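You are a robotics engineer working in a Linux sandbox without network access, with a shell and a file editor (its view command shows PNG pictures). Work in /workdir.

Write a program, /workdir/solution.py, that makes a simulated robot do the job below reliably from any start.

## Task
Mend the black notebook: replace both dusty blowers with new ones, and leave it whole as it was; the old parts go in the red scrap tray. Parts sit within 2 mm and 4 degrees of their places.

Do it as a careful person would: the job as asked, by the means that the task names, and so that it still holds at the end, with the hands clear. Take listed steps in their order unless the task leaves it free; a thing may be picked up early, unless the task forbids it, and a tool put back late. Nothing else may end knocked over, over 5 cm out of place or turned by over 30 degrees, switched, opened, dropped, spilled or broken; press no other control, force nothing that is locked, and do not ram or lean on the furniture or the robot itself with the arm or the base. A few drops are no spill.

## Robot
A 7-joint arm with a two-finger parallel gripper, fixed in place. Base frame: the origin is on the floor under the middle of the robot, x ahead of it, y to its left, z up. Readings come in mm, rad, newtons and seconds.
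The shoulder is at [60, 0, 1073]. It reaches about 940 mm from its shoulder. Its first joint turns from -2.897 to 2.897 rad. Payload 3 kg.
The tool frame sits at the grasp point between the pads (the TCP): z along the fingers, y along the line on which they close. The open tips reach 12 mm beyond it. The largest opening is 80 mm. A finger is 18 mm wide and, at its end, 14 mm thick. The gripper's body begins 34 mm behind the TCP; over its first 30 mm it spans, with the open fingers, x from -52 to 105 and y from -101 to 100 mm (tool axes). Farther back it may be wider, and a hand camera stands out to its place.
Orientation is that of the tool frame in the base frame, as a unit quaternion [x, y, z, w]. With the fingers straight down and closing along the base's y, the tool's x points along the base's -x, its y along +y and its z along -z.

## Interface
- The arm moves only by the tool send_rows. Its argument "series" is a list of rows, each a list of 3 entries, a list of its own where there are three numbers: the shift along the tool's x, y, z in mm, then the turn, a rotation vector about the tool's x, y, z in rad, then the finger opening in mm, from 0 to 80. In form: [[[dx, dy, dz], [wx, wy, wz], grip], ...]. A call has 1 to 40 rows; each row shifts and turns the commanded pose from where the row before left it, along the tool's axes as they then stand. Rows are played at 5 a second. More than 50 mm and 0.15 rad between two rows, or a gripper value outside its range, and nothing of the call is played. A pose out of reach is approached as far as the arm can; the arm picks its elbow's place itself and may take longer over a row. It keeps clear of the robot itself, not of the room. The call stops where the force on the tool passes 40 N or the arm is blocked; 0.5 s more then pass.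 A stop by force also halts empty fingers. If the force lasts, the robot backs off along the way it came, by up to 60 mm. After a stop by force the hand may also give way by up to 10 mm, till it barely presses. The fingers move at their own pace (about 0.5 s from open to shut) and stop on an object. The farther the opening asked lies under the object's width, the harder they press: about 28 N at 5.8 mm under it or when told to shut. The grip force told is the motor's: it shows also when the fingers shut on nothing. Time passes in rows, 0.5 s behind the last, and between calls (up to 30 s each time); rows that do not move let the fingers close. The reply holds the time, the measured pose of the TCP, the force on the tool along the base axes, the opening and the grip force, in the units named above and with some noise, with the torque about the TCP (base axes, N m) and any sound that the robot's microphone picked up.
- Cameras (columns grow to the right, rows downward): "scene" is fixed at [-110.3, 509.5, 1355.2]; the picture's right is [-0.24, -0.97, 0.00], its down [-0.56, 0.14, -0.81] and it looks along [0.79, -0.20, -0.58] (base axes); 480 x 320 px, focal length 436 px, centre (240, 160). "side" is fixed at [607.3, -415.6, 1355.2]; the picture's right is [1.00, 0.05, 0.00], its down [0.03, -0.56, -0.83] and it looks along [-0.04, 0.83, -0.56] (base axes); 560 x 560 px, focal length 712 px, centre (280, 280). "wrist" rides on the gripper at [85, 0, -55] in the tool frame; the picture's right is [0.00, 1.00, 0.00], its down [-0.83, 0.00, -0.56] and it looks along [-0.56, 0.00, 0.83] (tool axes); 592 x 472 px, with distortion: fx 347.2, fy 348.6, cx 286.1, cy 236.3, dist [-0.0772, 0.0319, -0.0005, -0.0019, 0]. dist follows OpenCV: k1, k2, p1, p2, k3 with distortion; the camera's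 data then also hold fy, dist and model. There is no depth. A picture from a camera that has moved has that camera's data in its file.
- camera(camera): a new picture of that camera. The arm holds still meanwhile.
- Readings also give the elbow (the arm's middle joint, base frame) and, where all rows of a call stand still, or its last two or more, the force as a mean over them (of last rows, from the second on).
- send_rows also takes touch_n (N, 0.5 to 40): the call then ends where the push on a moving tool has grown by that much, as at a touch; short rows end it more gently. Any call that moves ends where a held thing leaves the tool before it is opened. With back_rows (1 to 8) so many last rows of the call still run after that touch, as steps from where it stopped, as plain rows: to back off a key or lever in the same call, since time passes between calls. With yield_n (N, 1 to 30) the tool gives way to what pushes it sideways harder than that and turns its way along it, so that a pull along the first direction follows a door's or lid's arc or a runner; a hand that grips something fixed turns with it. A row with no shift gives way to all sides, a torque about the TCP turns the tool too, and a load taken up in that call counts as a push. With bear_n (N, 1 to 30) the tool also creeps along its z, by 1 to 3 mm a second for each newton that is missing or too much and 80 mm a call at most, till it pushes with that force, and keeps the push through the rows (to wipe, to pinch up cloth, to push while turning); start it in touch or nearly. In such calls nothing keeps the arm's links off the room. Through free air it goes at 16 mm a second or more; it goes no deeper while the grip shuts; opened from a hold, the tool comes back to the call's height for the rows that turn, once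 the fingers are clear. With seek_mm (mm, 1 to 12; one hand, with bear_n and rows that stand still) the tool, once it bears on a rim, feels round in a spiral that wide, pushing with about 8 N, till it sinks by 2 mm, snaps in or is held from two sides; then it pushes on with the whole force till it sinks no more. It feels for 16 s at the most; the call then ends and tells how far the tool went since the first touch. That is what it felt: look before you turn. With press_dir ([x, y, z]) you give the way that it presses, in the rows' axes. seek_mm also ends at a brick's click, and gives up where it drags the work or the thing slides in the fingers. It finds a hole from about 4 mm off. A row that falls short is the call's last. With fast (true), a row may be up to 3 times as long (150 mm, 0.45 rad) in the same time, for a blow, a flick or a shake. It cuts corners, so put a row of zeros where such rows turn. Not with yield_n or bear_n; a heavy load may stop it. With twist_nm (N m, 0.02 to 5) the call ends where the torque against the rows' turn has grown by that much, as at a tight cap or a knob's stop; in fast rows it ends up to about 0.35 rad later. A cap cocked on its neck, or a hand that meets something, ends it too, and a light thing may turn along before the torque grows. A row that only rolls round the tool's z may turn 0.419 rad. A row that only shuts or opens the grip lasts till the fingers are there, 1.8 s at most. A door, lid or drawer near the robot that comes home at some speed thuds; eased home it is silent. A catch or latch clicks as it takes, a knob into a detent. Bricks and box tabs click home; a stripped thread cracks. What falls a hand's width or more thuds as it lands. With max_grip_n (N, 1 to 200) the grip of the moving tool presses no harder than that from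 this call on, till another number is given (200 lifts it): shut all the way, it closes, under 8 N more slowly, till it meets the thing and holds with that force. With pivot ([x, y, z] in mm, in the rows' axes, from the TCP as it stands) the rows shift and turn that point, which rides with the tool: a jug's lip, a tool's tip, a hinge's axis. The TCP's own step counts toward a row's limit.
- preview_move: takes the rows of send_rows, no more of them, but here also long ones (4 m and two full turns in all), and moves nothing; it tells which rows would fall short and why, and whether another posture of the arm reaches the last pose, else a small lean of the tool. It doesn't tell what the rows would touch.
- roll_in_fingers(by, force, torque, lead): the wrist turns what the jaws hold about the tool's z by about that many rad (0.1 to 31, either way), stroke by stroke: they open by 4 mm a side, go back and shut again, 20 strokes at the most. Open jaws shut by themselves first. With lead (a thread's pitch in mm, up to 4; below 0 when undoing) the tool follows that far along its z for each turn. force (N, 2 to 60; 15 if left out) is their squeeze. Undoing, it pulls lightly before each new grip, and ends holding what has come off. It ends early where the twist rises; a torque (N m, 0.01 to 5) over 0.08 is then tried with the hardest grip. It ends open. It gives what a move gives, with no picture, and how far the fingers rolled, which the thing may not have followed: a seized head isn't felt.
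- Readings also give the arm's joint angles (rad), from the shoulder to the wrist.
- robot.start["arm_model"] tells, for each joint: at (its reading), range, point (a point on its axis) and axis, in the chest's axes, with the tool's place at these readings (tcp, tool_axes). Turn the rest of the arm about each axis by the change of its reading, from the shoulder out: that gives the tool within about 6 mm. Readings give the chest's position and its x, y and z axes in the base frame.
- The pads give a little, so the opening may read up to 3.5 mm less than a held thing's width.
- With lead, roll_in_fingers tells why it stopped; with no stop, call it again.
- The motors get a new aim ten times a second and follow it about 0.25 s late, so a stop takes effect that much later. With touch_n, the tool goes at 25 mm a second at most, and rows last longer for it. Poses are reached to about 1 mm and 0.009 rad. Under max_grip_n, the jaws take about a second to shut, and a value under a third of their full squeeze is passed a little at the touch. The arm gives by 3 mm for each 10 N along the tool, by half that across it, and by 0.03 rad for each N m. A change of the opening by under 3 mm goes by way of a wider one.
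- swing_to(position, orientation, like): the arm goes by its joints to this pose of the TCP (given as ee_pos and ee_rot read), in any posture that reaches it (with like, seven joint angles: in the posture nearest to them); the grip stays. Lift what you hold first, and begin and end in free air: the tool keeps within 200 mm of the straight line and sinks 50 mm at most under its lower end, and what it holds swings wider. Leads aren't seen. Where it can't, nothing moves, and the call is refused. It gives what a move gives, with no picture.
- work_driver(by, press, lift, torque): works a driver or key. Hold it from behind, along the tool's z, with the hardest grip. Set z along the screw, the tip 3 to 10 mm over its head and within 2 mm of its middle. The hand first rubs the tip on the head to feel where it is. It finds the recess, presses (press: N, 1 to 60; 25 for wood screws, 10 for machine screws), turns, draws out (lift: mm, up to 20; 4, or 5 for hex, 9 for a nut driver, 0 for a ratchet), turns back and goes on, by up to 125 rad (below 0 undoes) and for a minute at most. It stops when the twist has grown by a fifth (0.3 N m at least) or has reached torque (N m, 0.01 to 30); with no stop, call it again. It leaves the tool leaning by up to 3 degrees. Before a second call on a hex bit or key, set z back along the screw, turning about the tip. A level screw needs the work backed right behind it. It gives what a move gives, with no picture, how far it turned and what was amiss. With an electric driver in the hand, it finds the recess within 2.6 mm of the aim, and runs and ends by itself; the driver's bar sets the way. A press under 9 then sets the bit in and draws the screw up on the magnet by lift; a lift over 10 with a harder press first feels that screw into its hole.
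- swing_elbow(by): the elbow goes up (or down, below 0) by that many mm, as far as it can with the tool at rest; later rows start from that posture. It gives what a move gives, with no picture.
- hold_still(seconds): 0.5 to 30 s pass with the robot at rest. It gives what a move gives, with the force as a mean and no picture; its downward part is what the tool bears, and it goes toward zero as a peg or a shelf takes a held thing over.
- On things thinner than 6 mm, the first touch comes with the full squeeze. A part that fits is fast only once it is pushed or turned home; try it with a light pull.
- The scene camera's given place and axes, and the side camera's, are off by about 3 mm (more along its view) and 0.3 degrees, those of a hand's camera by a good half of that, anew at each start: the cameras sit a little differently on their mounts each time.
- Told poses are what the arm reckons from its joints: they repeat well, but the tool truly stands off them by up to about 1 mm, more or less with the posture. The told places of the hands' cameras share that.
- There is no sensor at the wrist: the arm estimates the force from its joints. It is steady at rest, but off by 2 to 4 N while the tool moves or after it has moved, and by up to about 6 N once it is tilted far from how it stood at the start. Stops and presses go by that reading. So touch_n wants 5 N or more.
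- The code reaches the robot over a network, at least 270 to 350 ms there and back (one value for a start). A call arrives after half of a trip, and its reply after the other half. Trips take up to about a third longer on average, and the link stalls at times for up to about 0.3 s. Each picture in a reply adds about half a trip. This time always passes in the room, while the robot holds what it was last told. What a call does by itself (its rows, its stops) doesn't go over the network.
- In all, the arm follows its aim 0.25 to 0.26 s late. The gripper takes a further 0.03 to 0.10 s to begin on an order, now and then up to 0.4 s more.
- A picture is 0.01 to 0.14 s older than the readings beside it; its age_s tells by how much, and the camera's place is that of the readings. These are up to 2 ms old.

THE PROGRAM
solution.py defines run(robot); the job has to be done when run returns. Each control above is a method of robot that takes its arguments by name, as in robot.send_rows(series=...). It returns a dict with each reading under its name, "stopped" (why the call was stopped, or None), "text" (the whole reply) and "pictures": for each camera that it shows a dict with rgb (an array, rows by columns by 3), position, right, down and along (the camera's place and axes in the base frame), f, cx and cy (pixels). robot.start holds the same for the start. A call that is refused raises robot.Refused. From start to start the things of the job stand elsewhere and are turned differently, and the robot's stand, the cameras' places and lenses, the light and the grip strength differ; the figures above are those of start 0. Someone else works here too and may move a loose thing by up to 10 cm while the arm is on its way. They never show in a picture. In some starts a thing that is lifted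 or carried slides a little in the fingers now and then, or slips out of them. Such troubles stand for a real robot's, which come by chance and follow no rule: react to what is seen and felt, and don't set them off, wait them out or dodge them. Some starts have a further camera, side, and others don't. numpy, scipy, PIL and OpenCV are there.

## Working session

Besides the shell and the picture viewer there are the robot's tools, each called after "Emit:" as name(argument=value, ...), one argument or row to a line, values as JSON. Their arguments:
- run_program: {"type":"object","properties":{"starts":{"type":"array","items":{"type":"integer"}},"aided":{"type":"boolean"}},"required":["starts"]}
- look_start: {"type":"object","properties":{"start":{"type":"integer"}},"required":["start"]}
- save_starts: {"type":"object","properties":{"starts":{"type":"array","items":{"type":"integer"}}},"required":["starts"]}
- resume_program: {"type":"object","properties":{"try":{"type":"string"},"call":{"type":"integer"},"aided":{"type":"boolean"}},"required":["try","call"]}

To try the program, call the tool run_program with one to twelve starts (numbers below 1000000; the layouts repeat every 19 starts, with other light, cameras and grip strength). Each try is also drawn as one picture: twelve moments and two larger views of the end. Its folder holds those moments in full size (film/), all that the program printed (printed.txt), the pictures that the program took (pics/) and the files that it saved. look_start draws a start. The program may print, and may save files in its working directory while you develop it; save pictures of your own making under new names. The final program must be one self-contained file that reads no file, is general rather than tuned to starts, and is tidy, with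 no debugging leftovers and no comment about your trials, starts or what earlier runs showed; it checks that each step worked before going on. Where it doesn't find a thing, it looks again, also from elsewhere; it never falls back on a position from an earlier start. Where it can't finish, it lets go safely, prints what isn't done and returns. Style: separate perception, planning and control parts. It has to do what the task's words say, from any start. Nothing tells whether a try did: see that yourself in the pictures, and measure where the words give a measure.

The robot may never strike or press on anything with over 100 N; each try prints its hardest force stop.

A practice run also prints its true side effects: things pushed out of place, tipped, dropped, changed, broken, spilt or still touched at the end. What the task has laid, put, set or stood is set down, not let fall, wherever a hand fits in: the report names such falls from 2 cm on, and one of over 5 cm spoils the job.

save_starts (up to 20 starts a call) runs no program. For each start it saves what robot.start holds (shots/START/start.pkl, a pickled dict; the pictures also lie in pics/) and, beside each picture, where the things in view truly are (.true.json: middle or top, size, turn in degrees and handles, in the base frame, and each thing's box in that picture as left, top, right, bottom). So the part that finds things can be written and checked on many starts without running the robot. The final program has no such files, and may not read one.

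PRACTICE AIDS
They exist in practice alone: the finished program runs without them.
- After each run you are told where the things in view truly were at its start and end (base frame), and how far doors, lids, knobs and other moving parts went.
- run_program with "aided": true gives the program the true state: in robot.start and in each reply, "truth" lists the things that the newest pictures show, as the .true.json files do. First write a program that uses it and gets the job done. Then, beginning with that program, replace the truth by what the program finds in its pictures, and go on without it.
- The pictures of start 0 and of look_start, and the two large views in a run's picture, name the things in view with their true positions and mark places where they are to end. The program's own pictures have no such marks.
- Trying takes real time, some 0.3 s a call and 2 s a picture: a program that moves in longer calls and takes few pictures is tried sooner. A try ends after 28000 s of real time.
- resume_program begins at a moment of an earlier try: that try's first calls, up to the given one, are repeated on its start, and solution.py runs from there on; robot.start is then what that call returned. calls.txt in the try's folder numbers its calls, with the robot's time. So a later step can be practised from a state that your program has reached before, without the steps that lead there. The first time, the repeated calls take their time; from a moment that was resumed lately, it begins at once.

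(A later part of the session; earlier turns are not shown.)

```bash
cd /workdir && cat src/3_perception.py; cat dev/spy.py dev/drop.py dev/ed.py dev/show.sh dev/sumry.py
```

```text
# ======================================================================
# Perception: pictures
# ======================================================================


def behind(eye, points, T, solids):
    """Which points the boxes of a thing at pose T hide from the eye."""
    back = inverse(T)
    starts = apply(back, points)
    rays = apply(back, eye) - starts
    enter, leave = crossing(starts, rays, widened(solids, -0.2))
    skin = 1.0 / np.linalg.norm(rays, axis=1)[:, None]
    return ((leave > np.maximum(enter, skin)) & (enter < 1)).any(axis=1)


class View:
    """One picture with its camera; for the wrist camera, also the tool's pose."""

    def __init__(self, picture, mount=None, opening=80.0):
        self.rgb = cv2.GaussianBlur(picture["rgb"].astype(np.float32), (0, 0), 0.7)
        self.focal = np.array([picture["f"], picture.get("fy", picture["f"])])
        self.centre = np.array([picture["cx"], picture["cy"]]) - 0.5
        self.dist = np.array(picture.get("dist", np.zeros(5)), float)
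        axes = np.column_stack([picture["right"], picture["down"], picture["along"]])
        self.told = pose(picture["position"], Rotation.from_matrix(axes).as_rotvec())
        self.camera, self.screens = self.told, []
        if mount is not None:
            self.camera = self.told @ mount
            self.tool = self.told @ inverse(CAMERA)
            self.screens = [(self.tool, widened(finger_solids(opening), 1.5))]
        slope = np.linalg.norm(self.rgb[:, 2:] - self.rgb[:, :-2], axis=2) / 2
        self.noise = max(0.5, float(np.percentile(slope, 35)))

    def project(self, points):
        """Pixels of base-frame points, and whether each falls inside the picture."""
        local = apply(inverse(self.camera), points)
        depth = np.maximum(local[..., 2], 1.0)
        x, y = np.clip(local[..., 0] / depth, -3, 3), np.clip(local[..., 1] / depth, -3, 3)
        k1, k2, p1, p2, k3 = self.dist
        r2 = x * x + y * y
        gain = 1 + r2 * (k1 + r2 * (k2 + r2 * k3))
        bent = np.stack([x * gain + 2 * p1 * x * y + p2 * (r2 + 2 * x * x),
                         y * gain + p1 * (r2 + 2 * y * y) + 2 * p2 * x * y], axis=-1)
        pixels = bent * self.focal + self.centre
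        inside = (pixels > 3).all(-1) & (pixels < np.array(self.rgb.shape[1::-1]) - 4).all(-1)
        return pixels, inside & (local[..., 2] > 20) & (r2 < 3)

    def sample(self, pixels):
        pixels = pixels.astype(np.float32)
        return cv2.remap(self.rgb, pixels[..., 0], pixels[..., 1], cv2.INTER_LINEAR,
                         borderMode=cv2.BORDER_REPLICATE)

    def sees(self, points, screens=()):
        seen = self.project(points)[1]
        for T, solids in [*self.screens, *screens]:
            seen[seen] = ~behind(self.camera[:3, 3], points[seen], T, solids)
        return seen

    def colour(self, points, screens=()):
        """The median colour at some points; not a number where they are hidden."""
        seen = self.sees(points, screens)
        if seen.mean() < 0.25:
            return np.full(3, np.nan)
        return np.median(self.sample(self.project(points[seen])[0][None])[0], axis=0)

    def grazes(self, T):
        """Whether the top of a thing at this pose is seen too flatly to be measured."""
        eye = apply(inverse(T), self.camera[:3, 3])
        return eye[2] < 0.35 * np.hypot(*eye[:2])

    def from_above(self, frame, half, cell):
        """The picture laid onto the plane of a frame, and the mask of what is in view."""
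        xs, ys = (np.arange(-round(h / cell), round(h / cell) + 1) * cell for h in half)
        points = apply(frame, np.stack([*np.meshgrid(xs, ys), np.zeros((len(ys), len(xs)))], -1))
        pixels, seen = self.project(points)
        coarse = self.sees(points[::4, ::4].reshape(-1, 3)).reshape(points[::4, ::4].shape[:2])
        seen &= np.kron(coarse, np.ones((4, 4), bool))[:len(ys), :len(xs)]
        across, along = np.gradient(pixels, axis=1) / 4, np.gradient(pixels, axis=0) / 4
        return sum(self.sample(pixels + i * across + j * along) for i, j in CORNERS) / 4, seen


# ======================================================================
# Perception: fitting a shape to the edges in a picture
# ======================================================================


def edge_points(view, shape, T, screens, limit=None):
    """The edge points in view: sign, pixel, normal in the picture, and the slopes at which
    each moves along that normal (px) as the thing shifts and turns in its own frame."""
    points = apply(T, shape.points)
    to_camera = inverse(view.camera) @ T
    facing = np.cross(shape.tangents, inverse(to_camera)[:3, 3] - shape.points)[:, 2]
    index = np.flatnonzero((facing * shape.sides >= 0)
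                           & view.sees(points, [(T, shape.solids), *screens]))
    if limit and len(index) > limit:
        index = index[np.linspace(0, len(index) - 1, limit).astype(int)]
    pixels = view.project(points[index])[0]
    along = view.project(points[index] + 0.1 * shape.tangents[index] @ T[:3, :3].T)[0] - pixels
    normals = along[:, ::-1] * [1, -1] / (np.linalg.norm(along, axis=1)[:, None] + 1e-12)
    local = apply(to_camera, shape.points[index])
    push = normals * view.focal / local[:, 2:]
    push = np.column_stack([push, -(push * local[:, :2]).sum(axis=1) / local[:, 2]])
    push = push @ to_camera[:3, :3]
    slopes = np.hstack([push, np.cross(shape.points[index], push)])
    return shape.signs[index], pixels, normals, slopes.astype(np.float32)


def edges_near(view, signs, pixels, normals, reach, count):
    """The clearest edges that cross each normal within reach: how far along it they lie
    (px), and how clear they are (0 to 1)."""
    steps = np.arange(-2 * np.ceil(reach) - 3, 2 * np.ceil(reach) + 4, dtype=np.float32) / 2
    line = pixels[:, None] + steps[None, :, None] * normals[:, None]
    along = normals[:, None, ::-1] * [-1, 1]
    strips = [view.sample(line + k * along) for k in (-2, -1, 0, 1, 2)]
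    profile = sum(strips) / len(strips)
    slope = (profile[:, 4:] - profile[:, :-4]) / 2
    skew = np.linalg.norm(strips[-1] - strips[0], axis=2)[:, 3:-3] / 4
    strength = np.linalg.norm(slope, axis=2)
    here, before, after = strength[:, 1:-1], strength[:, :-2], strength[:, 2:]
    peak = (here >= before) & (here > after) & (skew < 0.6 * here)
    peak &= signs[:, None] * slope[:, 1:-1].sum(axis=2) >= 0
    clear = peak * here ** 2 / (here ** 2 + (1.5 * view.noise) ** 2)
    way = steps[3:-3] + peak * (after - before) / np.maximum(4 * (2 * here - before - after), 1e-6)
    best = np.argsort(-clear * np.exp(-0.1 * (way / reach) ** 2), axis=1)[:, :count]
    return np.take_along_axis(way, best, 1), np.take_along_axis(clear, best, 1)


def fit(view, shape, T, spread, screens=()):
    """Moves a pose, by about its spread (three shifts, three turns), till the shape's edges
    lie on those in the picture. Many trial poses climb at once and the best one is kept."""
    start, spread = T, np.array(spread, float)
    chance = np.random.default_rng(0)
    for trials, scatter, widths in ((96, 1.0, (4, 3, 3, 2, 2, 1.5, 1.5, 1, 1)),
                                    (24, 0.35, (3, 2, 2, 1.5, 1.5, 1, 1)),
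                                    (1, 0.0, (1.5, 1, 1, 1)), (1, 0.0, (1, 0.8, 0.8, 0.8))):
        *points, slopes = edge_points(view, shape, T, screens, 500 if trials > 1 else None)
        if len(slopes) == 0:
            break
        reach = min(30, 3 + 2.5 * scatter * np.linalg.norm(slopes * spread, axis=1).mean())
        ways, clears = edges_near(view, *points, reach, 5)
        squares = (slopes[:, :, None] * slopes[:, None, :]).reshape(-1, 36)
        steps = chance.normal(size=(trials, 6)) * spread * scatter
        steps[0] = 0
        gone = offset(start, T)
        for width in widths:
            misses = ways - (steps.astype(np.float32) @ slopes.T)[:, :, None]
            likes = clears * np.exp(-0.5 * (misses / width) ** 2)
            strain = (gone + steps) / spread
            score = likes.max(axis=2).sum(axis=1) - 0.5 * (strain ** 2).sum(axis=1)
            weights = likes ** 2 / (likes.sum(axis=2, keepdims=True) + 0.02)
            firmness = (weights.sum(axis=2) @ squares).reshape(-1, 6, 6) + np.diag(spread ** -2)
            pull = (weights * misses).sum(axis=2) @ slopes - strain / spread
            steps += np.linalg.solve(firmness, pull[:, :, None])[:, :, 0]
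        step = steps[score.argmax()]
        T = T @ pose(step[:3], step[3:])
    return T


def likeness(view, shape, T, screens=(), both_ways=False):
    """The share of a shape's edges in view that the picture bears out at this pose. It is low
    where the edges of one direction disagree, and zero where too few show; with both_ways,
    edges of both directions have to show."""
    *points, slopes = edge_points(view, shape, T, screens)
    crosswise = np.abs(slopes[:, 0]) > np.abs(slopes[:, 1])
    groups = [group for group in (crosswise, ~crosswise) if group.sum() >= 20]
    if len(slopes) < 70 or (both_ways and len(groups) < 2):
        return 0.0
    ways, clears = edges_near(view, *points, 2.0, 2)
    borne = (clears * np.exp(-0.5 * ways ** 2)).max(axis=1)
    return min(borne.mean(), *(borne[group].mean() + 0.2 for group in groups))


def recognition(view, kind, T, screens=()):
    """The likeness of a thing that has turned up at a new pose, if its colours are right."""
    if T is None or not kind.coloured(lambda own: view.colour(apply(T, own), screens)):
        return 0.0
    return likeness(view, kind.shape, T, screens, both_ways=True)


LIKE_ENOUGH, SURE = 0.52, 0.72


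# ======================================================================
# Perception: searching a picture
# ======================================================================


def edge_field(view, frame, half, cell):
    """Edge directions on a plane, as complex numbers of twice their angle."""
    image, seen = view.from_above(frame, half, cell)
    slope = (cv2.Sobel(image, cv2.CV_32F, 1, 0) + 1j * cv2.Sobel(image, cv2.CV_32F, 0, 1)) / 8
    energy = cv2.GaussianBlur((np.abs(slope) ** 2).sum(axis=2), (0, 0), 1.0)
    field = (slope ** 2).sum(axis=2) / (energy + (1.5 * view.noise) ** 2)
    field *= cv2.erode(seen.astype(np.uint8), np.ones((3, 3), np.uint8))
    real, imaginary = (cv2.GaussianBlur(part, (0, 0), 0.7) for part in (field.real, field.imag))
    return (real + 1j * imaginary).astype(np.complex64)


def sweep(view, kind, frames, span, turns):
    """Scored poses at which a thing may lie on the planes of the frames, within span of their
    origins and turned by up to half of turns either way."""
    shape, cell = kind.shape, kind.cell
    own = np.abs(shape.points[:, 2] - shape.plane) < 1.5
    points, tangents = (part[own, :2] @ [1, 1j] for part in (shape.points, shape.tangents))
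    rim = int(np.abs(points).max() / cell) + 2
    middle = round(span / cell)
    size = [fft.next_fast_len(2 * (middle + rim) + 1)] * 2
    yaws = np.arange(-turns / 2, turns / 2, 2.5 / rim)
    stencils = np.zeros((len(yaws), *size), np.complex64)
    for stencil, spin in zip(stencils, np.exp(1j * yaws)):
        at = np.round(points * spin / cell)
        np.add.at(stencil, (at.imag.astype(int), at.real.astype(int)), -(tangents * spin) ** 2)
    stencils = np.conj(fft.fft2(stencils, overwrite_x=True))
    inner, near, found = slice(rim, rim + 2 * middle + 1), round(6 / cell), []
    for frame in frames:
        field = edge_field(view, frame @ level(0, 0, shape.plane), [(middle + rim) * cell] * 2, cell)
        scores = fft.ifft2(fft.fft2(field, size) * stencils, overwrite_x=True).real[:, inner, inner]
        for _ in range(6):
            k, row, column = np.unravel_index(scores.argmax(), scores.shape)
            found.append((scores[k, row, column],
                          frame @ level((column - middle) * cell, (row - middle) * cell, 0, yaws[k])))
            scores[np.abs(wrap(yaws - yaws[k])) < 0.6, max(0, row - near):row + near + 1,
                   max(0, column - near):column + near + 1] = -np.inf
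    return found


def best_pose(view, kind, seeds, spread, screens=(), taken=()):
    """Fits the most promising seeds; the best pose that is not taken by another thing, or None."""
    def is_taken(T):
        return any(distance(T, other) < 25 for other in taken)

    tried, best, best_share = [], None, LIKE_ENOUGH
    for _, seed in sorted(seeds, key=lambda scored: -scored[0]):
        if is_taken(seed) or any(np.linalg.norm(offset(old, seed) / spread) < 2 for old in tried):
            continue
        tried.append(seed)
        T = fit(view, kind.shape, seed, spread, screens)
        T = fit(view, kind.shape, T, np.array(spread) / 2, screens)
        share = recognition(view, kind, T, screens)
        if share > best_share and not is_taken(T):
            best, best_share = T, share
        if len(tried) == 16:
            break
    return best


def search(view, kind, around, heights, span, screens=(), taken=()):
    """The pose of a thing that lies about level near a pose, its top at one of the heights."""
    frames = [level(*around[:2, 3], z, yaw_of(around)) for z in heights]
    seeds = sweep(view, kind, frames, span, kind.turns)
    turn = kind.cell / 70
    return best_pose(view, kind, seeds, (2, 2, 4, turn, turn, turn), screens, taken)


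def search_tilted(view, kind, around, heights, span, screens=(), taken=()):
    """The pose of a thing that has come to lie aslant near a pose."""
    slants = [pose(turn=(tilt * np.cos(way), tilt * np.sin(way), 0))
              for tilt in kind.tilts for way in np.arange(8) * np.pi / 4]
    frames = [level(*around[:2, 3], z, yaw_of(around)) @ slant for z in heights for slant in slants]
    seeds = sweep(view, kind, frames, span, 1.2)
    turn = kind.tilts[0] / 3
    return best_pose(view, kind, seeds, (2.5, 2.5, 4, turn, turn, turn / 2), screens, taken)


def dark_on_blue(view, frame, span):
    """Places on a plane where something large and dark lies on blue, the likeliest first."""
    cell = 10.0
    image, seen = view.from_above(frame, (span, span), cell)
    bright = image.mean(axis=2)
    blue = seen & (image[..., 2] - image[..., 0] > 0.3 * bright) & (image[..., 1] > image[..., 0])
    dark = seen & ~blue & (bright < 0.6 * np.percentile(bright[seen], 75))
    radius = np.hypot(*np.mgrid[-22:23, -22:23]) * cell
    disc, ring = (radius < 90).astype(float), ((radius > 110) & (radius < 220)).astype(float)
    score = cv2.filter2D(dark.astype(float), -1, disc / disc.sum()) ** 2
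    score *= cv2.filter2D(blue.astype(float), -1, ring / ring.sum())
    places = []
    for _ in range(2):
        row, column = np.unravel_index(score.argmax(), score.shape)
        if score[row, column] > 0.01:
            places.append(frame @ level(column * cell - span, row * cell - span, 0))
        score[max(0, row - 20):row + 21, max(0, column - 20):column + 21] = 0
    return places


def clutter(view, frame, half, cell):
    """A map of a plane that is 1 where there is an edge or nothing can be seen."""
    image, seen = view.from_above(frame, half, cell)
    image = cv2.GaussianBlur(image, (0, 0), 1.0)
    slope = np.hypot(*np.gradient(image, axis=(0, 1))) / (image + 10)
    return (~seen | (slope.max(axis=2) > 0.13)).astype(np.float32)


def solve_mount(views, poses):
    """The correction of the wrist camera's mount under which all views put one level thing in
    the same place; also that place, and the largest misfit."""
    corners = spots(rectangle((-90, 90), (-50, 50))[:4])
    seen = [apply(inverse(view.camera) @ T, corners) for view, T in zip(views, poses)]

    def misfits(x):
        mount, place = pose(x[:3], x[3:6]), level(*x[6:])
        return np.ravel([apply(view.told @ mount, own) - apply(place, corners)
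                         for view, own in zip(views, seen)])

    def costs(x):
        return np.r_[misfits(x) / 0.5, x[:3] / 3, x[3:6] / 0.004]

    x = least_squares(costs, np.r_[np.zeros(6), poses[0][:3, 3], yaw_of(poses[0])],
                      x_scale=[1, 1, 1, 0.01, 0.01, 0.01, 1, 1, 1, 0.01]).x
    return pose(x[:3], x[3:6]), level(*x[6:]), np.abs(misfits(x)).max()


# ======================================================================
# Perception: keeping track of the things
# ======================================================================


class Scene:
    """The things on the bench. The bench's frame is where the closed notebook was found, with
    y pointing away from the robot."""

    MAP_HALF, MAP_CELL = (700.0, 200.0), 5.0

    def __init__(self):
        self.bench = None
        self.clutter = 1.0
        self.case = Thing("notebook", CASE)
        self.cover = Thing("cover", COVER)
        self.pipe = Thing("heat pipe", PIPE)
        self.tray = Thing("scrap tray", TRAY)
        self.old = [Thing("dusty blower", OLD_BLOWER) for _ in BLOWER_SEATS]
        self.new = [Thing("new blower", NEW_BLOWER) for _ in BLOWER_SEATS]
        self.things = [self.case, self.cover, self.pipe, self.tray, *self.old, *self.new]

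    def others(self, thing):
        return [other for other in self.things if other is not thing and other.pose is not None]

    def bodies(self, but=None):
        return [other.body for other in self.others(but)]

    def set_bench(self, T):
        """The notebook is closed, so it goes wherever its cover is seen."""
        self.bench = self.cover.pose = self.case.pose = T
        self.case.holder = self.cover

    def map_clutter(self, view):
        seen = clutter(view, raised(self.bench, TABLE), self.MAP_HALF, self.MAP_CELL)
        self.clutter = np.minimum(self.clutter, seen)

    def detach(self, thing):
        for other in self.things:
            if other is thing or other.holder is thing:
                other.holder = None

    def place(self, thing, T):
        """Notes where a thing was seen; what it holds has gone along."""
        T = T if thing.kind.tilts else flat(T)
        for other in self.others(thing):
            if other.holder is thing:
                other.pose = T @ inverse(thing.pose) @ other.pose
        if thing.pose is not None and distance(T, thing.pose) > 12:
            thing.failed_grasps = []
        thing.pose, thing.lost = T, False

    def follow(self, view, thing, play=2.0):
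        """Measures a thing that should be within about play of where it was; False if not."""
        shape, screens = thing.kind.shape, self.bodies(thing)
        spread = shape.spread(play)
        if not thing.kind.tilts:
            spread[3:5] = 0.002
        T = fit(view, shape, thing.pose, spread, screens)
        if likeness(view, shape, T, screens) < LIKE_ENOUGH:
            return False
        self.place(thing, T)
        return True

    def find(self, view, thing, around, span):
        """Searches a picture for a thing within span of a pose; False if it is not there."""
        kind, screens = thing.kind, self.bodies(thing)
        taken = [other.pose for other in self.others(thing)
                 if other.kind.width == kind.width > 0 and not other.lost]
        heights = self.bench[2, 3] + kind.shape.depth + np.linspace(TABLE, 0, 4)
        rating = partial(recognition, view, kind, screens=screens)
        T = search(view, kind, around, heights, span, screens, taken)
        if kind.tilts and thing.pose is not None and rating(T) < SURE:
            aslant = search_tilted(view, kind, around, heights[1:], 60, screens, taken)
            T = max(T, aslant, key=rating)
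        if T is not None:
            self.place(thing, T)
        return T is not None



# ---- development only: logging ----
import pickle as _pk, time as _tm, traceback as _tb
_LOG=open('log.txt','w'); _REC=[]; _S={'call':0,'job':None,'truth':None,'clock':0,'set':[]}
np.set_printoptions(suppress=True,linewidth=200,precision=1)
_MM=np.array([1,1,1,1e3,1e3,1e3])
def _log(*a): print('%3d'%_S['call'],*a,file=_LOG,flush=True)
def _b(T):
    j=_S['job']; B=j.scene.bench if j and j.scene.bench is not None else np.eye(4)
    return offset(B,T)*_MM
def _bt(T):
    j=_S['job']; B=j.scene.bench if j and j.scene.bench is not None else np.eye(4)
    D=inverse(B)@T; return np.r_[D[:3,3],np.degrees(yaw_of(D)),np.degrees(tilt_of(D))]
class _Robot:
    def __init__(s,r): s.r=r; s.start=r.start; s.Refused=r.Refused
    def camera(s,**k):
        _S['call']+=1; rep=s.r.camera(**k); _S['truth']=rep.get('truth'); _S['pic']=_S['call']; return rep
    def send_rows(s,series,**k):
        _S['call']+=1; rep=s.r.send_rows(series=series,**k); _S['clock']=rep['clock']
        T=pose(rep['ee_pos'],Rotation.from_quat(rep['ee_rot']).as_rotvec())
        extra=[l for l in rep['text'].splitlines() if 'heard' in l]
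        if 'seek_mm' in k: extra=[rep['text'].replace('\n',' | ')]
        _log(' mv',len(series),k or '',_bt(T),'w',rep['grip_width'],'F',np.array(rep['contact_force']),*extra,(rep['stopped'] or '').replace('the force on the tool changed by as much as was asked; the commanded pose is now the measured one','touch')[:90])
        return rep
def _wrap(cls,name):
    def deco(f):
        old=getattr(cls,name); setattr(cls,name,lambda *a,**k:f(old,*a,**k))
    return deco
_lik=likeness
def likeness(*a,**k):
    _S['lik']=_lik(*a,**k); return _S['lik']
def _rec(what,sc,view,thing,was,scr,ok,**k):
    _REC.append(dict(what=what,pic=_S['pic'],name=thing.name,idx=sc.things.index(thing),was=was,now=thing.pose,ok=ok,screens=scr,mount=_S['job'].arm.mount,width=_S['job'].arm.width,lik=_S.get('lik'),bench=sc.bench,truth=_S['truth'],**k))
@_wrap(Scene,'follow')
def _(old,sc,view,thing,play=2.0):
    was=thing.pose; scr=sc.bodies(thing); ok=old(sc,view,thing,play); _rec('follow',sc,view,thing,was,scr,ok,play=play)
    d=''
    if ok and thing.kind.width==54: d='dust %.2f'%dust(lambda own:view.colour(apply(thing.pose,own),scr))
    _log('SEE' if ok else 'NOT',thing.name,'%.2f'%_S['lik'],_bt(thing.pose),'d',offset(was,thing.pose)*_MM,d); return ok
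@_wrap(Scene,'find')
def _(old,sc,view,thing,around,span):
    was=thing.pose; scr=sc.bodies(thing); t=_tm.process_time(); ok=old(sc,view,thing,around,span)
    if ok: likeness(view,thing.kind.shape,thing.pose,scr)
    _rec('find',sc,view,thing,was,scr,ok,around=around,span=span)
    _log('FOUND' if ok else 'NOTFOUND',thing.name,*(('%.2f'%_S['lik'],_bt(thing.pose)) if ok else ()),'%.1fs'%(_tm.process_time()-t)); return ok
@_wrap(Planner,'plan')
def _(old,p,thing,goals,origin=None):
    t=_tm.process_time(); r=old(p,thing,goals,origin)
    _log('PLAN',thing.name,'lack %.1f cost %.2f'%(r.lack,r.cost),'from',_bt((thing.pose if origin is None else origin)@r.grasp),'to',_bt(r.goal.pose@r.grasp),'%.1fs'%(_tm.process_time()-t))
    return r
@_wrap(Arm,'shift_mount')
def _(old,a,d):
    old(a,d); _log('MOUNT dz %.2f'%d,offset(np.eye(4),a.mount)*_MM,'bias',a.bias)
_sm=solve_mount
def solve_mount(v,p):
    r=_sm(v,p); _log('CALIB misfit %.2f'%r[2],offset(np.eye(4),r[0])*_MM); return r
def _sinit(s,m):
    Exception.__init__(s,m); _log('SETBACK',m); _S['set'].append('%d %s'%(_S['call'],m[:60]))
Setback.__init__=_sinit
@_wrap(Job,'insist')
def _(old,j,step):
    _S['job']=j; _log('STEP',getattr(step,'func',step).__name__,'t=%.0f'%_S['clock']); return old(j,step)
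_run=run
def run(robot):
    try: _run(_Robot(robot))
    except Exception: print(_tb.format_exc()[-900:])
    _pk.dump(_REC,open('rec.pkl','wb'))
    print('setbacks',_S['set'])


# ---- development only: dropping parts on purpose ----
_D={'rng':None,'done':set(),'arm':False}
@_wrap(Planner,'carry')
def _(old,p,start,end,thing,held):
    stops=old(p,start,end,thing,held); j=_S['job']
    if _D['rng'] is None: _D['rng']=np.random.default_rng(int(j.robot.start['pictures']['scene']['rgb'].sum())%99991+_SEED)
    key=(id(thing),_S.get('step'))
    if key in _D['done'] or _D['rng'].random()>_RATE.get(thing.name,0): _D['done'].add(key); return stops
    _D['done'].add(key); a=j.arm; k=int(_D['rng'].uniform(.1,.95)*len(stops))
    a.move(*stops[:k+1],step=18)
    a.opening=thing.kind.width+6.; a.move(*stops[k+1:k+3],step=18)
    _log('DROP',thing.name,_bt(a.pose@held)); a.move(raised(a.aim,12)); a.set_fingers(0)
    raise Setback('dropped '+thing.name)
@_wrap(Job,'insist')
def _(old,j,step):
    _S['step']=getattr(step,'func',step).__name__; return old(j,step)
_SEED=0
_RATE={'cover':.8,'heat pipe':.8,'dusty blower':.7,'new blower':.7}
def edit(f,pairs):
    s=open(f).read()
    for a,b in pairs:
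        assert s.count(a)==1,(f,a,s.count(a))
        s=s.replace(a,b)
    open(f,'w').write(s)
def between(f,a,b,new):
    s=open(f).read(); i=s.index(a); j=s.index(b,i) if b else len(s)
    open(f,'w').write(s[:i]+new+s[j:])
F1,F2,F3,F4,F5=('/workdir/src/'+n+'.py' for n in('1_geometry','2_things','3_perception','4_planning','5_control'))
#!/bin/sh
# usage: show.sh RUN from to  : compact log
awk -v a=${2:-0} -v b=${3:-9999} '$1>=a && $1<=b' /workdir/runs/$1/log.txt | sed -e 's/  */ /g; s/\[ /[/g; s/ \]/]/g; s/stopped in row [0-9]*: /STOP /; s/the push on the tool.*asked/touch/' | cut -c1-${4:-170}
from lab2 import *
# per run: sounds, pecks, final seat errors
for d in sorted(glob.glob('runs/%s*'%sys.argv[1]),key=lambda d:int(d.split('start')[1])):
    L=open(d+'/log.txt').read().splitlines(); R=pickle.load(open(d+'/rec.pkl','rb'))
    snd=''; 
    for l in L:
        if ' STEP ' in l: snd+='|'
        if 'heard' in l: snd+=''.join({'snap':'S','pop':'p'}.get(w,w[0].upper()+'?') for w in re.findall(r'[a-z]+',l.split('heard:')[1].split('stopped')[0]))
    case=None; err={}
    for r in R:
        if not r['ok']: continue
        if r['name']=='notebook': case=r['now']
        if r['name'] in('new blower','heat pipe','cover') and case is not None:
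            seats={'new blower':BLOWER_SEATS,'heat pipe':[PIPE_SEAT],'cover':[np.eye(4)]}[r['name']]
            e=min((offset(case@s,r['now']) for s in seats),key=lambda e:np.linalg.norm(e[:3])); err[r['idx']]=e
    low=min((r['lik'],r['name'],r['pic']) for r in R if r['ok'])
    print(d[5:],snd,' '.join('%.1f/%.1f/%.1f'%(np.linalg.norm(e[:2]),e[2],np.degrees(wrap(2*e[5])/2)) for e in err.values()),'low %.2f %s %d'%low,'NOT',sum(not r['ok'] for r in R),'pecks',sum("mv" in l and "'touch_n': 7" in l for l in L))
```

```bash
cd /workdir && ls runs | tail -12 && ls runs/016_start22 && dev/show.sh 016_start22 40 125 190
```

```text
015_start6
015_start7
015_start9
016_start20
016_start21
016_start22
016_start23
016_start24
016_start25
016_start27
016_start35
017_start27
calls.txt
film
film.png
log.txt
pics
printed.txt
rec.pkl
solution.py
 40 mv 13 [-103. -22.4 140.3 -90.4 0.] w 79.7 F [2.7 1.1 1.6] 
 41 FOUND cover 0.93 [-73.3 -7. 3. 0. 0.] 4.7s
 41 PLAN cover lack 0.0 cost 0.26 from [-73.3 -7. 16.3 0. 0.] to [-520. -40. -25.7 0. 0.] 0.0s
 42 mv 13 [-73.6 -6.7 121. 0.4 0.1] w 50.5 F [2.3 1.4 1.6] 
 43 SEE cover 0.85 [-73.1 -6.9 3.1 -0. 0.1] d [0.2 0.2 0.1 0.4 -1.8 -0.4] 
 44 mv 9 {'touch_n': 12} [-73.1 -6.6 40.4 0.1 0.1] w 50.5 F [2.3 -0.7 4.4] 
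 45 SEE cover 0.84 [-72.9 -7. 2.9 -0. 0.1] d [0.1 -0.1 -0.2 0.3 0.2 -0.2] 
 46 mv 6 {'touch_n': 7} [-73.1 -7. 15.7 0.1 0.] w 50.5 F [1.9 0.3 3.6] 
 47 mv 3 {'max_grip_n': 200} [-73.4 -7.1 15.6 0.1 0.1] w 43.7 F [2.5 -0.8 3.3] 
 48 mv 4 [-73.1 -7.8 24.4 0.1 0.1] w 43.7 F [1.5 0.9 1.3] 
 49 SEE cover 0.79 [-73. -7.2 11.3 -0. 0.] d [-0.3 0.3 -0.1 -0.6 0.9 -1.1] 
 50 mv 33 [-519.8 -37.9 -5.9 0.1 0.1] w 43.5 F [1.4 1.2 2.3] 
 51 NOT cover 0.49 [-519.7 -37.6 -18.6 -0. 0.] d [0. 0. 0. 0. 0. 0.] 
 51 NOT cover 0.44 [-519.7 -37.6 -18.6 -0. 0.] d [0. 0. 0. 0. 0. 0.] 
 51 SETBACK the cover was not where it had been
 52 mv 3 {'max_grip_n': 200} [-519.7 -37.9 -5.8 0.1 0.1] w 43.5 F [1.9 1.1 2.8] 
 53 mv 11 {'touch_n': 6} [-520.6 -37.5 -19.5 0.1 0.] w 43.5 F [1.9 -1.5 4.5] STOP the force on the tool changed by as much as was asked; the commanded pos
 54 mv 7 {'touch_n': 10} [-520.2 -37.3 -19.7 0.1 0.] w 43.5 F [1.8 1.7 3.5] STOP the force on the tool changed by as much as was asked; the commanded pos
 55 mv 3 {'max_grip_n': 10} [-520. -37.5 -19.7 0.1 0.1] w 43.7 F [1.7 1.2 3.4] 
 56 mv 3 {'max_grip_n': 3} [-520. -37.5 -19.7 0.1 0.1] w 44.0 F [1.5 1.4 3.7] 
 57 mv 3 {'max_grip_n': 200} [-520. -37.5 -19.8 0.1 0.1] w 51.0 F [1.7 1.5 3.6] 
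 58 mv 3 [-519.7 -37.8 0.7 0.1 0.1] w 51.0 F [0.9 0.8 2.3] 
 59 mv 1 [-519.2 -38.1 19.3 0.1 0.1] w 51.0 F [1.3 1.5 1.6] 
 60 mv 13 [-519.4 -50.5 140. -90.2 0.3] w 79.9 F [2.4 2.4 2.3] 
 61 FOUND cover 0.86 [-503.7 -36.9 -38.9 0.2 0.] 5.2s
 61 PLAN cover lack 0.0 cost 0.04 from [-503.8 -36.9 -25.6 0.2 0.] to [-440. -40. -25.7 0. 0.] 0.0s
 62 mv 13 [-503.5 -37.8 78.7 0.3 0.2] w 51.0 F [3.3 0.4 2.1] 
 63 SEE cover 0.87 [-503.6 -36.7 -39.3 0.2 0.1] d [0.1 0.2 -0.4 -0.2 -1.2 -0.4] 
 64 mv 9 {'touch_n': 12} [-503.6 -37.4 -1.9 0. 0.2] w 51.0 F [2.7 0.7 1.8] 
 65 SEE cover 0.80 [-503.8 -36.8 -39.2 0.2 0.] d [-0.2 -0.1 0.1 0.4 1.2 0.4] 
 66 mv 6 {'touch_n': 7} [-504.5 -37.2 -25.8 0. 0.3] w 51.0 F [0.4 1.1 2.9] 
 67 mv 3 {'max_grip_n': 200} [-504.5 -37.3 -25.8 0. 0.3] w 43.7 F [1.5 -0.5 2.3] 
 68 mv 4 [-504.4 -37.4 -18.4 0. 0.3] w 43.7 F [1.5 1.3 -0.6] 
 69 SEE cover 0.78 [-503.6 -36.8 -31.6 0.2 0.] d [0.1 -0.1 -0. -0.7 2.3 -1.8] 
 70 mv 6 [-440.5 -40.8 -5. 0. 0.3] w 43.7 F [2.5 2.5 1.] 
 71 SEE cover 0.77 [-439.8 -40.2 -18.6 0.2 0.] d [0. -0. 0. 0.2 0.1 -0.] 
 72 mv 1 [-440.7 -40.8 -5.2 0. 0.3] w 43.7 F [2.9 2.2 1.3] 
 73 mv 11 {'touch_n': 6} [-441. -40.2 -25.7 0. 0.3] w 43.7 F [1.9 -0.7 6.1] STOP the force on the tool changed by as much as was asked; the commanded pos
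 74 mv 3 {'max_grip_n': 10} [-441. -40.1 -25.7 0. 0.3] w 44.0 F [1.8 0.6 3.4] 
 75 mv 3 {'max_grip_n': 3} [-441. -40.2 -25.7 0. 0.3] w 44.0 F [1.7 1. 2.3] 
 76 mv 3 {'max_grip_n': 200} [-441. -40.2 -25.7 0. 0.3] w 51.0 F [1.8 1.1 2.5] 
 77 mv 3 [-440.9 -40.7 -5.6 0. 0.3] w 51.0 F [1.7 0.5 1.2] 
 78 mv 2 [-440.5 -40.4 79. 0. 0.3] w 51.0 F [3.3 0.6 2.3] 
 79 SEE cover 0.88 [-440. -39.8 -39.2 0.1 0.1] d [0.3 -0.1 -0.1 -0.5 -3.2 -1.4] 
 79 STEP look_inside t=170
 80 mv 13 [0.1 -31.1 175. -90.4 0.] w 79.9 F [2. 1.7 3.1] 
 81 FOUND notebook 0.79 [-0.1 0. 0.1 -0. 0.] 6.9s
 81 STEP lay_pipe_aside t=174
 81 PLAN heat pipe lack 0.0 cost 0.47 from [-0. 42. 0.1 -0. 0.] to [-244.1 -40. -24.8 -90. 0.] 0.0s
 82 mv 13 [-0.6 40.7 91. 0. 0.3] w 41.0 F [1.9 -0.1 2.6] 
 83 SEE heat pipe 0.91 [0.1 42.1 -3.3 -0. 0.] d [0.1 0.1 0.3 -0.2 0.5 0.4] 
 84 mv 7 {'touch_n': 12} [-0.8 41.2 24.7 -0.1 0.1] w 41.0 F [1.5 0.7 1.] 
 85 SEE heat pipe 0.86 [0.1 42. -3.3 -0. 0.2] d [-0. -0.1 -0. -2.2 -1.6 0.2] 
 86 mv 6 {'touch_n': 7} [-0.1 42.1 0.3 -0.2 0.1] w 41.0 F [2.3 1. 2.5] 
 87 mv 3 {'max_grip_n': 200} [-0.1 41.6 0.3 -0.1 0.3] w 33.8 F [2.6 1.5 2.3] heard: pop 
 88 mv 4 [-0.2 41.1 8.5 -0.1 0.3] w 33.8 F [1.8 0.4 2.3] 
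 89 SEE heat pipe 0.87 [0. 41.5 4.7 0. 0.1] d [0.1 0.2 -0.4 3.4 2. 0.] 
 90 mv 18 [-228.8 -35.2 24.4 -83.9 0.2] w 37.3 F [7.9 -2.2 3.2] 
 91 mv 2 [-243.5 -39. -0.6 -89.9 0.4] w 40.8 F [3.4 0.8 12.6] 
 91 DROP heat pipe [-243.1 -38.6 -4.5 -89.8 0.7]
 92 mv 1 [-244.2 -40.7 7.3 -90. 0.3] w 40.2 F [3.2 0.7 2.3] 
 93 mv 3 {'max_grip_n': 200} [-244.2 -40.7 7.4 -90. 0.3] w 0.0 F [3.2 1.2 2.4] 
 93 SETBACK dropped heat pipe
 94 mv 3 {'max_grip_n': 200} [-244.2 -40.7 7.4 -90. 0.3] w 0.0 F [3.3 1.4 2.4] 
 95 mv 4 [-245. -41.1 47.7 -89.9 0.2] w 0.0 F [2.3 2.7 2.5] 
 96 mv 2 [-244. -47.6 124.1 -90. 0.5] w 79.9 F [1.1 0.9 2.4] 
 97 FOUND heat pipe 0.93 [-227.2 -33.2 -22.2 -72.2 27.7] 7.5s
 97 PLAN heat pipe lack 3.2 cost 1.11 from [-228. -40.8 -14.6 -67.8 25.7] to [-244.1 -48.2 -21.4 -90. 10.] 0.4s
 97 PLAN heat pipe lack 0.0 cost 0.13 from [-244.1 -40. -24.8 -90. 0.] to [-244.1 -40. -24.8 -90. 0.] 0.0s
 97 PLAN heat pipe lack 3.2 cost 1.11 from [-228. -40.8 -14.6 -67.8 25.7] to [-244.1 -48.2 -21.4 -90. 10.] 0.4s
 98 mv 7 [-228.5 -40.9 76.1 -67.7 25.7] w 41.0 F [1.8 1.9 4.2] 
 99 SEE heat pipe 0.87 [-227.3 -33.5 -21.7 -72.2 28.] d [0.3 0. 0.5 4.2 -1.2 -0.4] 
 99 PLAN heat pipe lack 3.2 cost 1.11 from [-228.2 -41.1 -14.1 -67.8 26.] to [-244.1 -48.2 -21.4 -90. 10.] 0.4s
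 99 PLAN heat pipe lack 0.0 cost 0.13 from [-244.1 -40. -24.8 -90. 0.] to [-244.1 -40. -24.8 -90. 0.] 0.0s
 99 PLAN heat pipe lack 3.2 cost 1.11 from [-228.2 -41.1 -14.1 -67.8 26.] to [-244.1 -48.2 -21.4 -90. 10.] 0.4s
100 mv 1 [-228.4 -41.5 76.2 -67.8 26.] w 41.0 F [1.6 1.8 5.1] 
101 SEE heat pipe 0.87 [-227.4 -33.3 -21.6 -72.2 28.1] d [-0.2 0. 0.1 1.2 -0.2 -0.3] 
102 mv 7 {'touch_n': 12} [-228.3 -42.1 9.8 -67.8 26.1] w 41.0 F [1.6 0.7 3.2] 
103 SEE heat pipe 0.86 [-227.4 -32.9 -21.7 -72.1 27.7] d [-0.4 0.1 -0.1 -4.3 3.7 0.2] 
104 mv 6 {'touch_n': 7} [-227.4 -40.2 -14. -67.9 25.6] w 41.0 F [1.1 0.1 4.4] 
105 mv 3 {'max_grip_n': 200} [-228.1 -40.7 -14.1 -67.9 25.6] w 33.8 F [0.6 1. 3.4] 
106 mv 4 [-227.6 -41.4 -6.5 -67.8 25.5] w 33.8 F [2.2 0.5 1.9] 
107 SEE heat pipe 0.80 [-226.7 -32.5 -14.3 -71.8 27.1] d [-0.6 0.3 -0.4 -10.2 3. 0.7] 
108 mv 8 [-244.7 -48.5 1.7 -90.1 9.7] w 33.8 F [1.8 1. 2.5] 
109 SEE heat pipe 0.85 [-244.4 -39.6 -5.7 -90.1 1.] d [0.1 0.1 0. 7.2 -16. -2.7] 
110 mv 1 [-243.7 -49.7 1.3 -90.2 10.5] w 33.8 F [1. 0.9 1.8] 
111 mv 12 {'touch_n': 6} [-244.4 -49.3 -20.7 -90.1 10.7] w 33.8 F [1.1 0. 4.1] STOP the force on the tool changed by as much as was asked; the commanded po
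112 mv 3 {'max_grip_n': 10} [-244.4 -49.3 -20.7 -90.1 10.7] w 34.0 F [1.4 0.3 1.5] 
113 mv 3 {'max_grip_n': 3} [-244.4 -49.3 -20.8 -90.1 10.7] w 34.0 F [1.2 0.2 0.8] 
114 mv 3 {'max_grip_n': 200} [-244.4 -49.3 -20.8 -90.1 10.7] w 41.0 F [1.5 0.2 1.] 
115 mv 3 [-244.5 -49.5 -0.7 -90.1 10.7] w 41.0 F [3.2 0.3 2.8] 
116 mv 2 [-244.9 -49.2 68.9 -90.1 10.7] w 41.0 F [1.3 -0.9 1.6] 
117 SEE heat pipe 0.86 [-245. -40.7 -29.6 -90.1 3.9] d [0.5 -0.9 -1.7 66.3 -2.5 1.2] 
117 STEP scrap t=245
117 PLAN dusty blower lack 0.0 cost 0.28 from [-98. 42.1 -0.8 -0. 0.] to [247.7 -74.9 -7.5 -0. 0.] 0.1s
118 mv 14 [-98.4 41.8 64.1 0.1 0.3] w 61.0 F [0.7 0.8 2.4] 
119 NOT dusty blower 0.30 [-98. 42.1 -6.2 -0. 0.] d [0. 0. 0. 0. 0. 0.] 
119 NOT dusty blower 0.22 [-98. 42.1 -6.2 -0. 0.] d [0. 0. 0. 0. 0. 0.] 
119 SETBACK the dusty blower was not where it had been
120 mv 13 [0.3 -28.6 174. -89.9 0.3] w 79.9 F [0.6 1.6 2.9] 
121 NOT notebook 0.12 [-0.1 0. 0.1 -0. 0.] d [0. 0. 0. 0. 0. 0.] 
121 FOUND notebook 0.89 [-39.8 -32.8 0.3 4.2 0.] 7.2s
121 SEE dusty blower 0.90 [-140.2 1.6 -5.3 4.3 0.3] d [0.4 -0.3 0.6 -5.1 0.1 2.1] dust 0.84
121 PLAN dusty blower lack 0.0 cost 0.58 from [-140.2 1.6 0.1 -175.7 0.3] to [247.7 -74.9 -7.5 180. 0.] 0.1s
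122 mv 12 [-140.6 1.4 64.9 -175.8 0.3] w 61.0 F [2.4 -0.3 2.1] 
123 SEE dusty blower 0.88 [-140.5 1.9 -5.9 4.4 0.4] d [-0.3 0.3 -0.5 11.6 -1.9 0.3] dust 0.73
124 mv 5 {'touch_n': 12} [-140.5 2. 23.2 -175.6 0.3] w 61.0 F [1.4 1.9 2.2] 
125 SEE dusty blower 0.86 [-140.7 2. -5.9 4.3 0.2] d [-0.2 0.2 -0.1 -3.3 0.8 -1.8] dust 0.94
```

```bash
cd /workdir && cat dev/lab2.py; ls runs/016_start22/film runs/016_start22/pics | head -60; sed -n '48,53p;88,94p' runs/016_start22/calls.txt | cut -c1-220
```

```text
import os,sys,glob,pickle,time,re
os.environ.setdefault('OMP_NUM_THREADS','1'); os.environ.setdefault('OPENBLAS_NUM_THREADS','1')
D=os.path.dirname(os.path.abspath(__file__))
for _f in sorted(glob.glob(D+'/../src/[1-9]_*.py')): exec(compile(open(_f).read(),_f,'exec'))
np.set_printoptions(suppress=True,linewidth=200,precision=2)
MM=np.array([1,1,1,1e3,1e3,1e3])
def load(f,mount,opening=None):
    f=glob.glob(f)[0]; r=pickle.load(open(f,'rb'))
    if opening is None:
        opening=r.get('width',80); m=re.search(r'/(\d\d)_[a-zA-Z_]+.pkl',f)
        if m:
            for l in open(os.path.dirname(f)+'/printed.txt'):
                if l.startswith('L %d '%int(m.group(1))): opening=float(l.split(']')[1].split()[0])
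    v=View(r['pictures']['wrist'],mount,opening); v.rep=r; v.name=f; return v
def G(n,tag): return 'runs/008_start%d/%s*.pkl'%(n,tag)
def mounts(): return pickle.load(open(D+'/mounts.pkl','rb'))
def overlay(v,items,s=1.5,gamma=.6,scr=(),text=''):
    im=(255*(np.clip(v.rgb,0,255)/255)**gamma).astype(np.uint8)[:,:,::-1]
    im=cv2.resize(im,None,fx=s,fy=s,interpolation=cv2.INTER_CUBIC)
    for kind,T in items:
        if T is None: continue
        *pts,J=edge_points(v,kind.shape,T,scr)
        if len(J)==0: continue
        w,c=edges_near(v,*pts,2.0,2); q=(c*np.exp(-.5*w**2)).max(1)
        for p,g in zip(pts[1],q): cv2.circle(im,tuple(np.round(((p+.5)*s-.5)*16).astype(int)),14,(0,255,0) if g>.35 else (0,0,255),-1,cv2.LINE_AA,4)
    cv2.putText(im,text,(5,20),0,.6,(0,255,255),2)
    return im
def tile(ims,cols,out='/tmp/a.png'):
    h=max(i.shape[0] for i in ims); w=max(i.shape[1] for i in ims)
    ims=[np.pad(i,((0,h-i.shape[0]),(0,w-i.shape[1]),(0,0))) for i in ims]
    while len(ims)%cols: ims.append(np.zeros_like(ims[0]))
    cv2.imwrite(out,np.vstack([np.hstack(ims[r:r+cols]) for r in range(0,len(ims),cols)]))
def tpose(rep,name,dz,near=None,dy=0):
    c=[t for t in rep['truth'] if t['name']==name]
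    if not c: return None
    t=min(c,key=lambda t:0 if near is None else np.linalg.norm(np.array(t['centre'])[:2]-near[:2]))
    return level(*t['centre'],np.radians(t['yaw']))@level(0,dy,dz)
def truecover(i):
    import json
    for f in glob.glob('shots/%d/pics/*.true.json'%i):
        d=json.load(open(f)); d=d if isinstance(d,list) else d.get('things',d.get('truth'))
        for t in d:
            if t['name']=='bottom cover': return level(*t['centre'][:2],762,np.radians(t['yaw']))
import json
class Run:
    def __init__(s,name):
        s.d='runs/'+name; s.R=pickle.load(open(s.d+'/rec.pkl','rb'))
        calls=[int(l.split()[0]) for l in open(s.d+'/calls.txt') if 'camera' in l]
        pics=sorted(glob.glob(s.d+'/pics/*_wrist.png'))[1:]
        s.pic=dict(zip(calls,pics)); assert len(calls)==len(pics),(len(calls),len(pics))
    def picture(s,n):
        f=s.pic[n]; p=json.load(open(f[:-4]+'.json')); p['rgb']=cv2.imread(f)[:,:,::-1].copy(); return p
    def view(s,r): return View(s.picture(r['pic']),r['mount'],r['width'])
    def at(s,n,name=''): return [r for r in s.R if r['pic']==n and name in r['name']]
KINDS={'notebook':CASE,'cover':COVER,'heat pipe':PIPE,'scrap tray':TRAY,'dusty blower':OLD_BLOWER,'new blower':NEW_BLOWER}
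def bt(r,T):
    D=inverse(r['bench'])@T; return np.r_[D[:3,3],np.degrees(yaw_of(D)),np.degrees(tilt_of(D))].round(1)
def show(run,n,name,s=1.3,T=None):
    r=run.at(n,name)[-1]; return overlay(run.view(r),[(KINDS[r['name']],r['now'] if T is None else T)],s=s,scr=r['screens'],text='%s %d %s %.2f'%(run.d[5:],n,r['name'],r['lik']))
runs/016_start22/film:
00_0s.png
01_32s.png
02_77s.png
03_102s.png
04_137s.png
05_174s.png
06_231s.png
07_294s.png
08_368s.png
09_459s.png
10_569s.png
11_694s.png

runs/016_start22/pics:
000_scene.json
000_scene.png
000_side.json
000_side.png
000_wrist.json
000_wrist.png
003_wrist.json
003_wrist.png
006_wrist.json
006_wrist.png
008_wrist.json
008_wrist.png
010_wrist.json
010_wrist.png
013_wrist.json
013_wrist.png
016_wrist.json
016_wrist.png
018_wrist.json
018_wrist.png
021_wrist.json
021_wrist.png
023_wrist.json
023_wrist.png
028_wrist.json
028_wrist.png
031_wrist.json
031_wrist.png
034_wrist.json
034_wrist.png
036_wrist.json
036_wrist.png
041_wrist.json
041_wrist.png
052_wrist.json
052_wrist.png
055_wrist.json
055_wrist.png
057_wrist.json
057_wrist.png
062_wrist.json
062_wrist.png
065_wrist.json
065_wrist.png
077_wrist.json
48 112.6 s send_rows
49 112.9 s camera
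50 121.0 s send_rows
51 121.3 s camera
52 123.1 s send_rows
53 125.3 s send_rows
88 194.6 s send_rows
89 194.9 s camera
90 199.6 s send_rows
91 200.8 s send_rows
92 202.0 s send_rows
93 203.6 s send_rows
94 204.9 s send_rows
```

```bash
cd /workdir && grep -h "SETBACK" runs/01[0-5]_*/log.txt | sed 's/^ *[0-9]* //' | sort | uniq -c | sort -rn | head -20; for d in runs/01[2-6]_*; do grep -n "slipped\|left the tool" $d/log.txt | sed "s|^|$d |" | cut -c1-200; done | head -30
```

```text
      9 SETBACK the arm fell short
      6 SETBACK a part slipped out of the fingers
      5 SETBACK the fingers met something at the dusty blower
      4 SETBACK the new blower was not where it had been
      4 SETBACK the new blower came loose again
      3 SETBACK the dusty blower was not where it had been
      2 SETBACK the heat pipe came loose again
      2 SETBACK the fingers met something at the new blower
      1 SETBACK the scrap tray was not where it had been
      1 SETBACK the notebook was not where it had been
runs/014_start10 61: 54  mv 20  [-143.4   -6.2   23.5  -53.2    0. ] w 0.0 F [ 2.  -3.   0.4] stopped in row 13: the held thing left the tool; the commanded pose is now the measured on
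runs/014_start10 62: 54 SETBACK a part slipped out of the fingers
runs/014_start10 96: 85  mv 26  [ 74.7 -15.8  19.3  -0.3   0.1] w 0.0 F [ 2.4 -0.1 -1.7] stopped in row 15: the held thing left the tool; the commanded pose is now the measured on
runs/014_start10 97: 85 SETBACK a part slipped out of the fingers
runs/014_start2 61: 54  mv 20  [-95.3   9.9  23.5 -35.2   0.4] w 0.0 F [-0.6 -1.8  0.2] stopped in row 10: the held thing left the tool; the commanded pose is now the measured on
runs/014_start2 62: 54 SETBACK a part slipped out of the fingers
runs/015_start10 84: 72  mv 26  [219.7 -65.4  20.2   0.2   0.4] w 0.0 F [-0.3 -0.9  0.2] stopped in row 26: the held thing left the tool; the commanded pose is now the measured on
runs/015_start10 85: 72 SETBACK a part slipped out of the fingers
runs/015_start12 137:115  mv 3 {'max_grip_n': 3} [-96.   42.7   6.   -0.4   1.8] w 43.5 F [ 2.5 -0.7  0.3] stopped in row 3: the held thing left the tool; the commanded pose is now the measured one
runs/015_start12 138:115 SETBACK a part slipped out of the fingers
runs/015_start13 153:128  mv 19  [117.1  44.6  23.1   0.1   0.5] w 0.0 F [ 1.3  0.6 -0.7] stopped in row 19: the held thing left the tool; the commanded pose is now the measured on
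runs/015_start13 154:128 SETBACK a part slipped out of the fingers
runs/016_start20 80: 70  mv 25  [-0.5 41.8 23.1  0.3  0. ] w 0.0 F [-1.  -1.5  0. ] stopped in row 3: the held thing left the tool; the commanded pose is now the measured one
runs/016_start20 81: 70 SETBACK a part slipped out of the fingers
runs/016_start20 179:156  mv 20  [146.3  56.   22.7   0.1   0.2] w 0.0 F [ 1.3 -1.1 -0.6] stopped in row 10: the held thing left the tool; the commanded pose is now the measured on
runs/016_start20 180:156 SETBACK a part slipped out of the fingers
runs/016_start22 238:198  mv 10  [122.3  41.4  23.4   1.5   0.4] w 0.0 F [1.4 0.3 3.1] stopped in row 10: the held thing left the tool; the commanded pose is now the measured on
runs/016_start22 239:198 SETBACK a part slipped out of the fingers
runs/016_start25 140:122  mv 7  [315.2 -69.8  13.4 -90.4   4.9] w 0.0 F [-0.4 -1.3  1.5] stopped in row 7: the held thing left the tool; the commanded pose is now the measured one
runs/016_start25 141:122 SETBACK a part slipped out of the fingersgrep: runs/012_start0/log.txt: No such file or directory
grep: runs/013_start0/log.txt: No such file or directory
```

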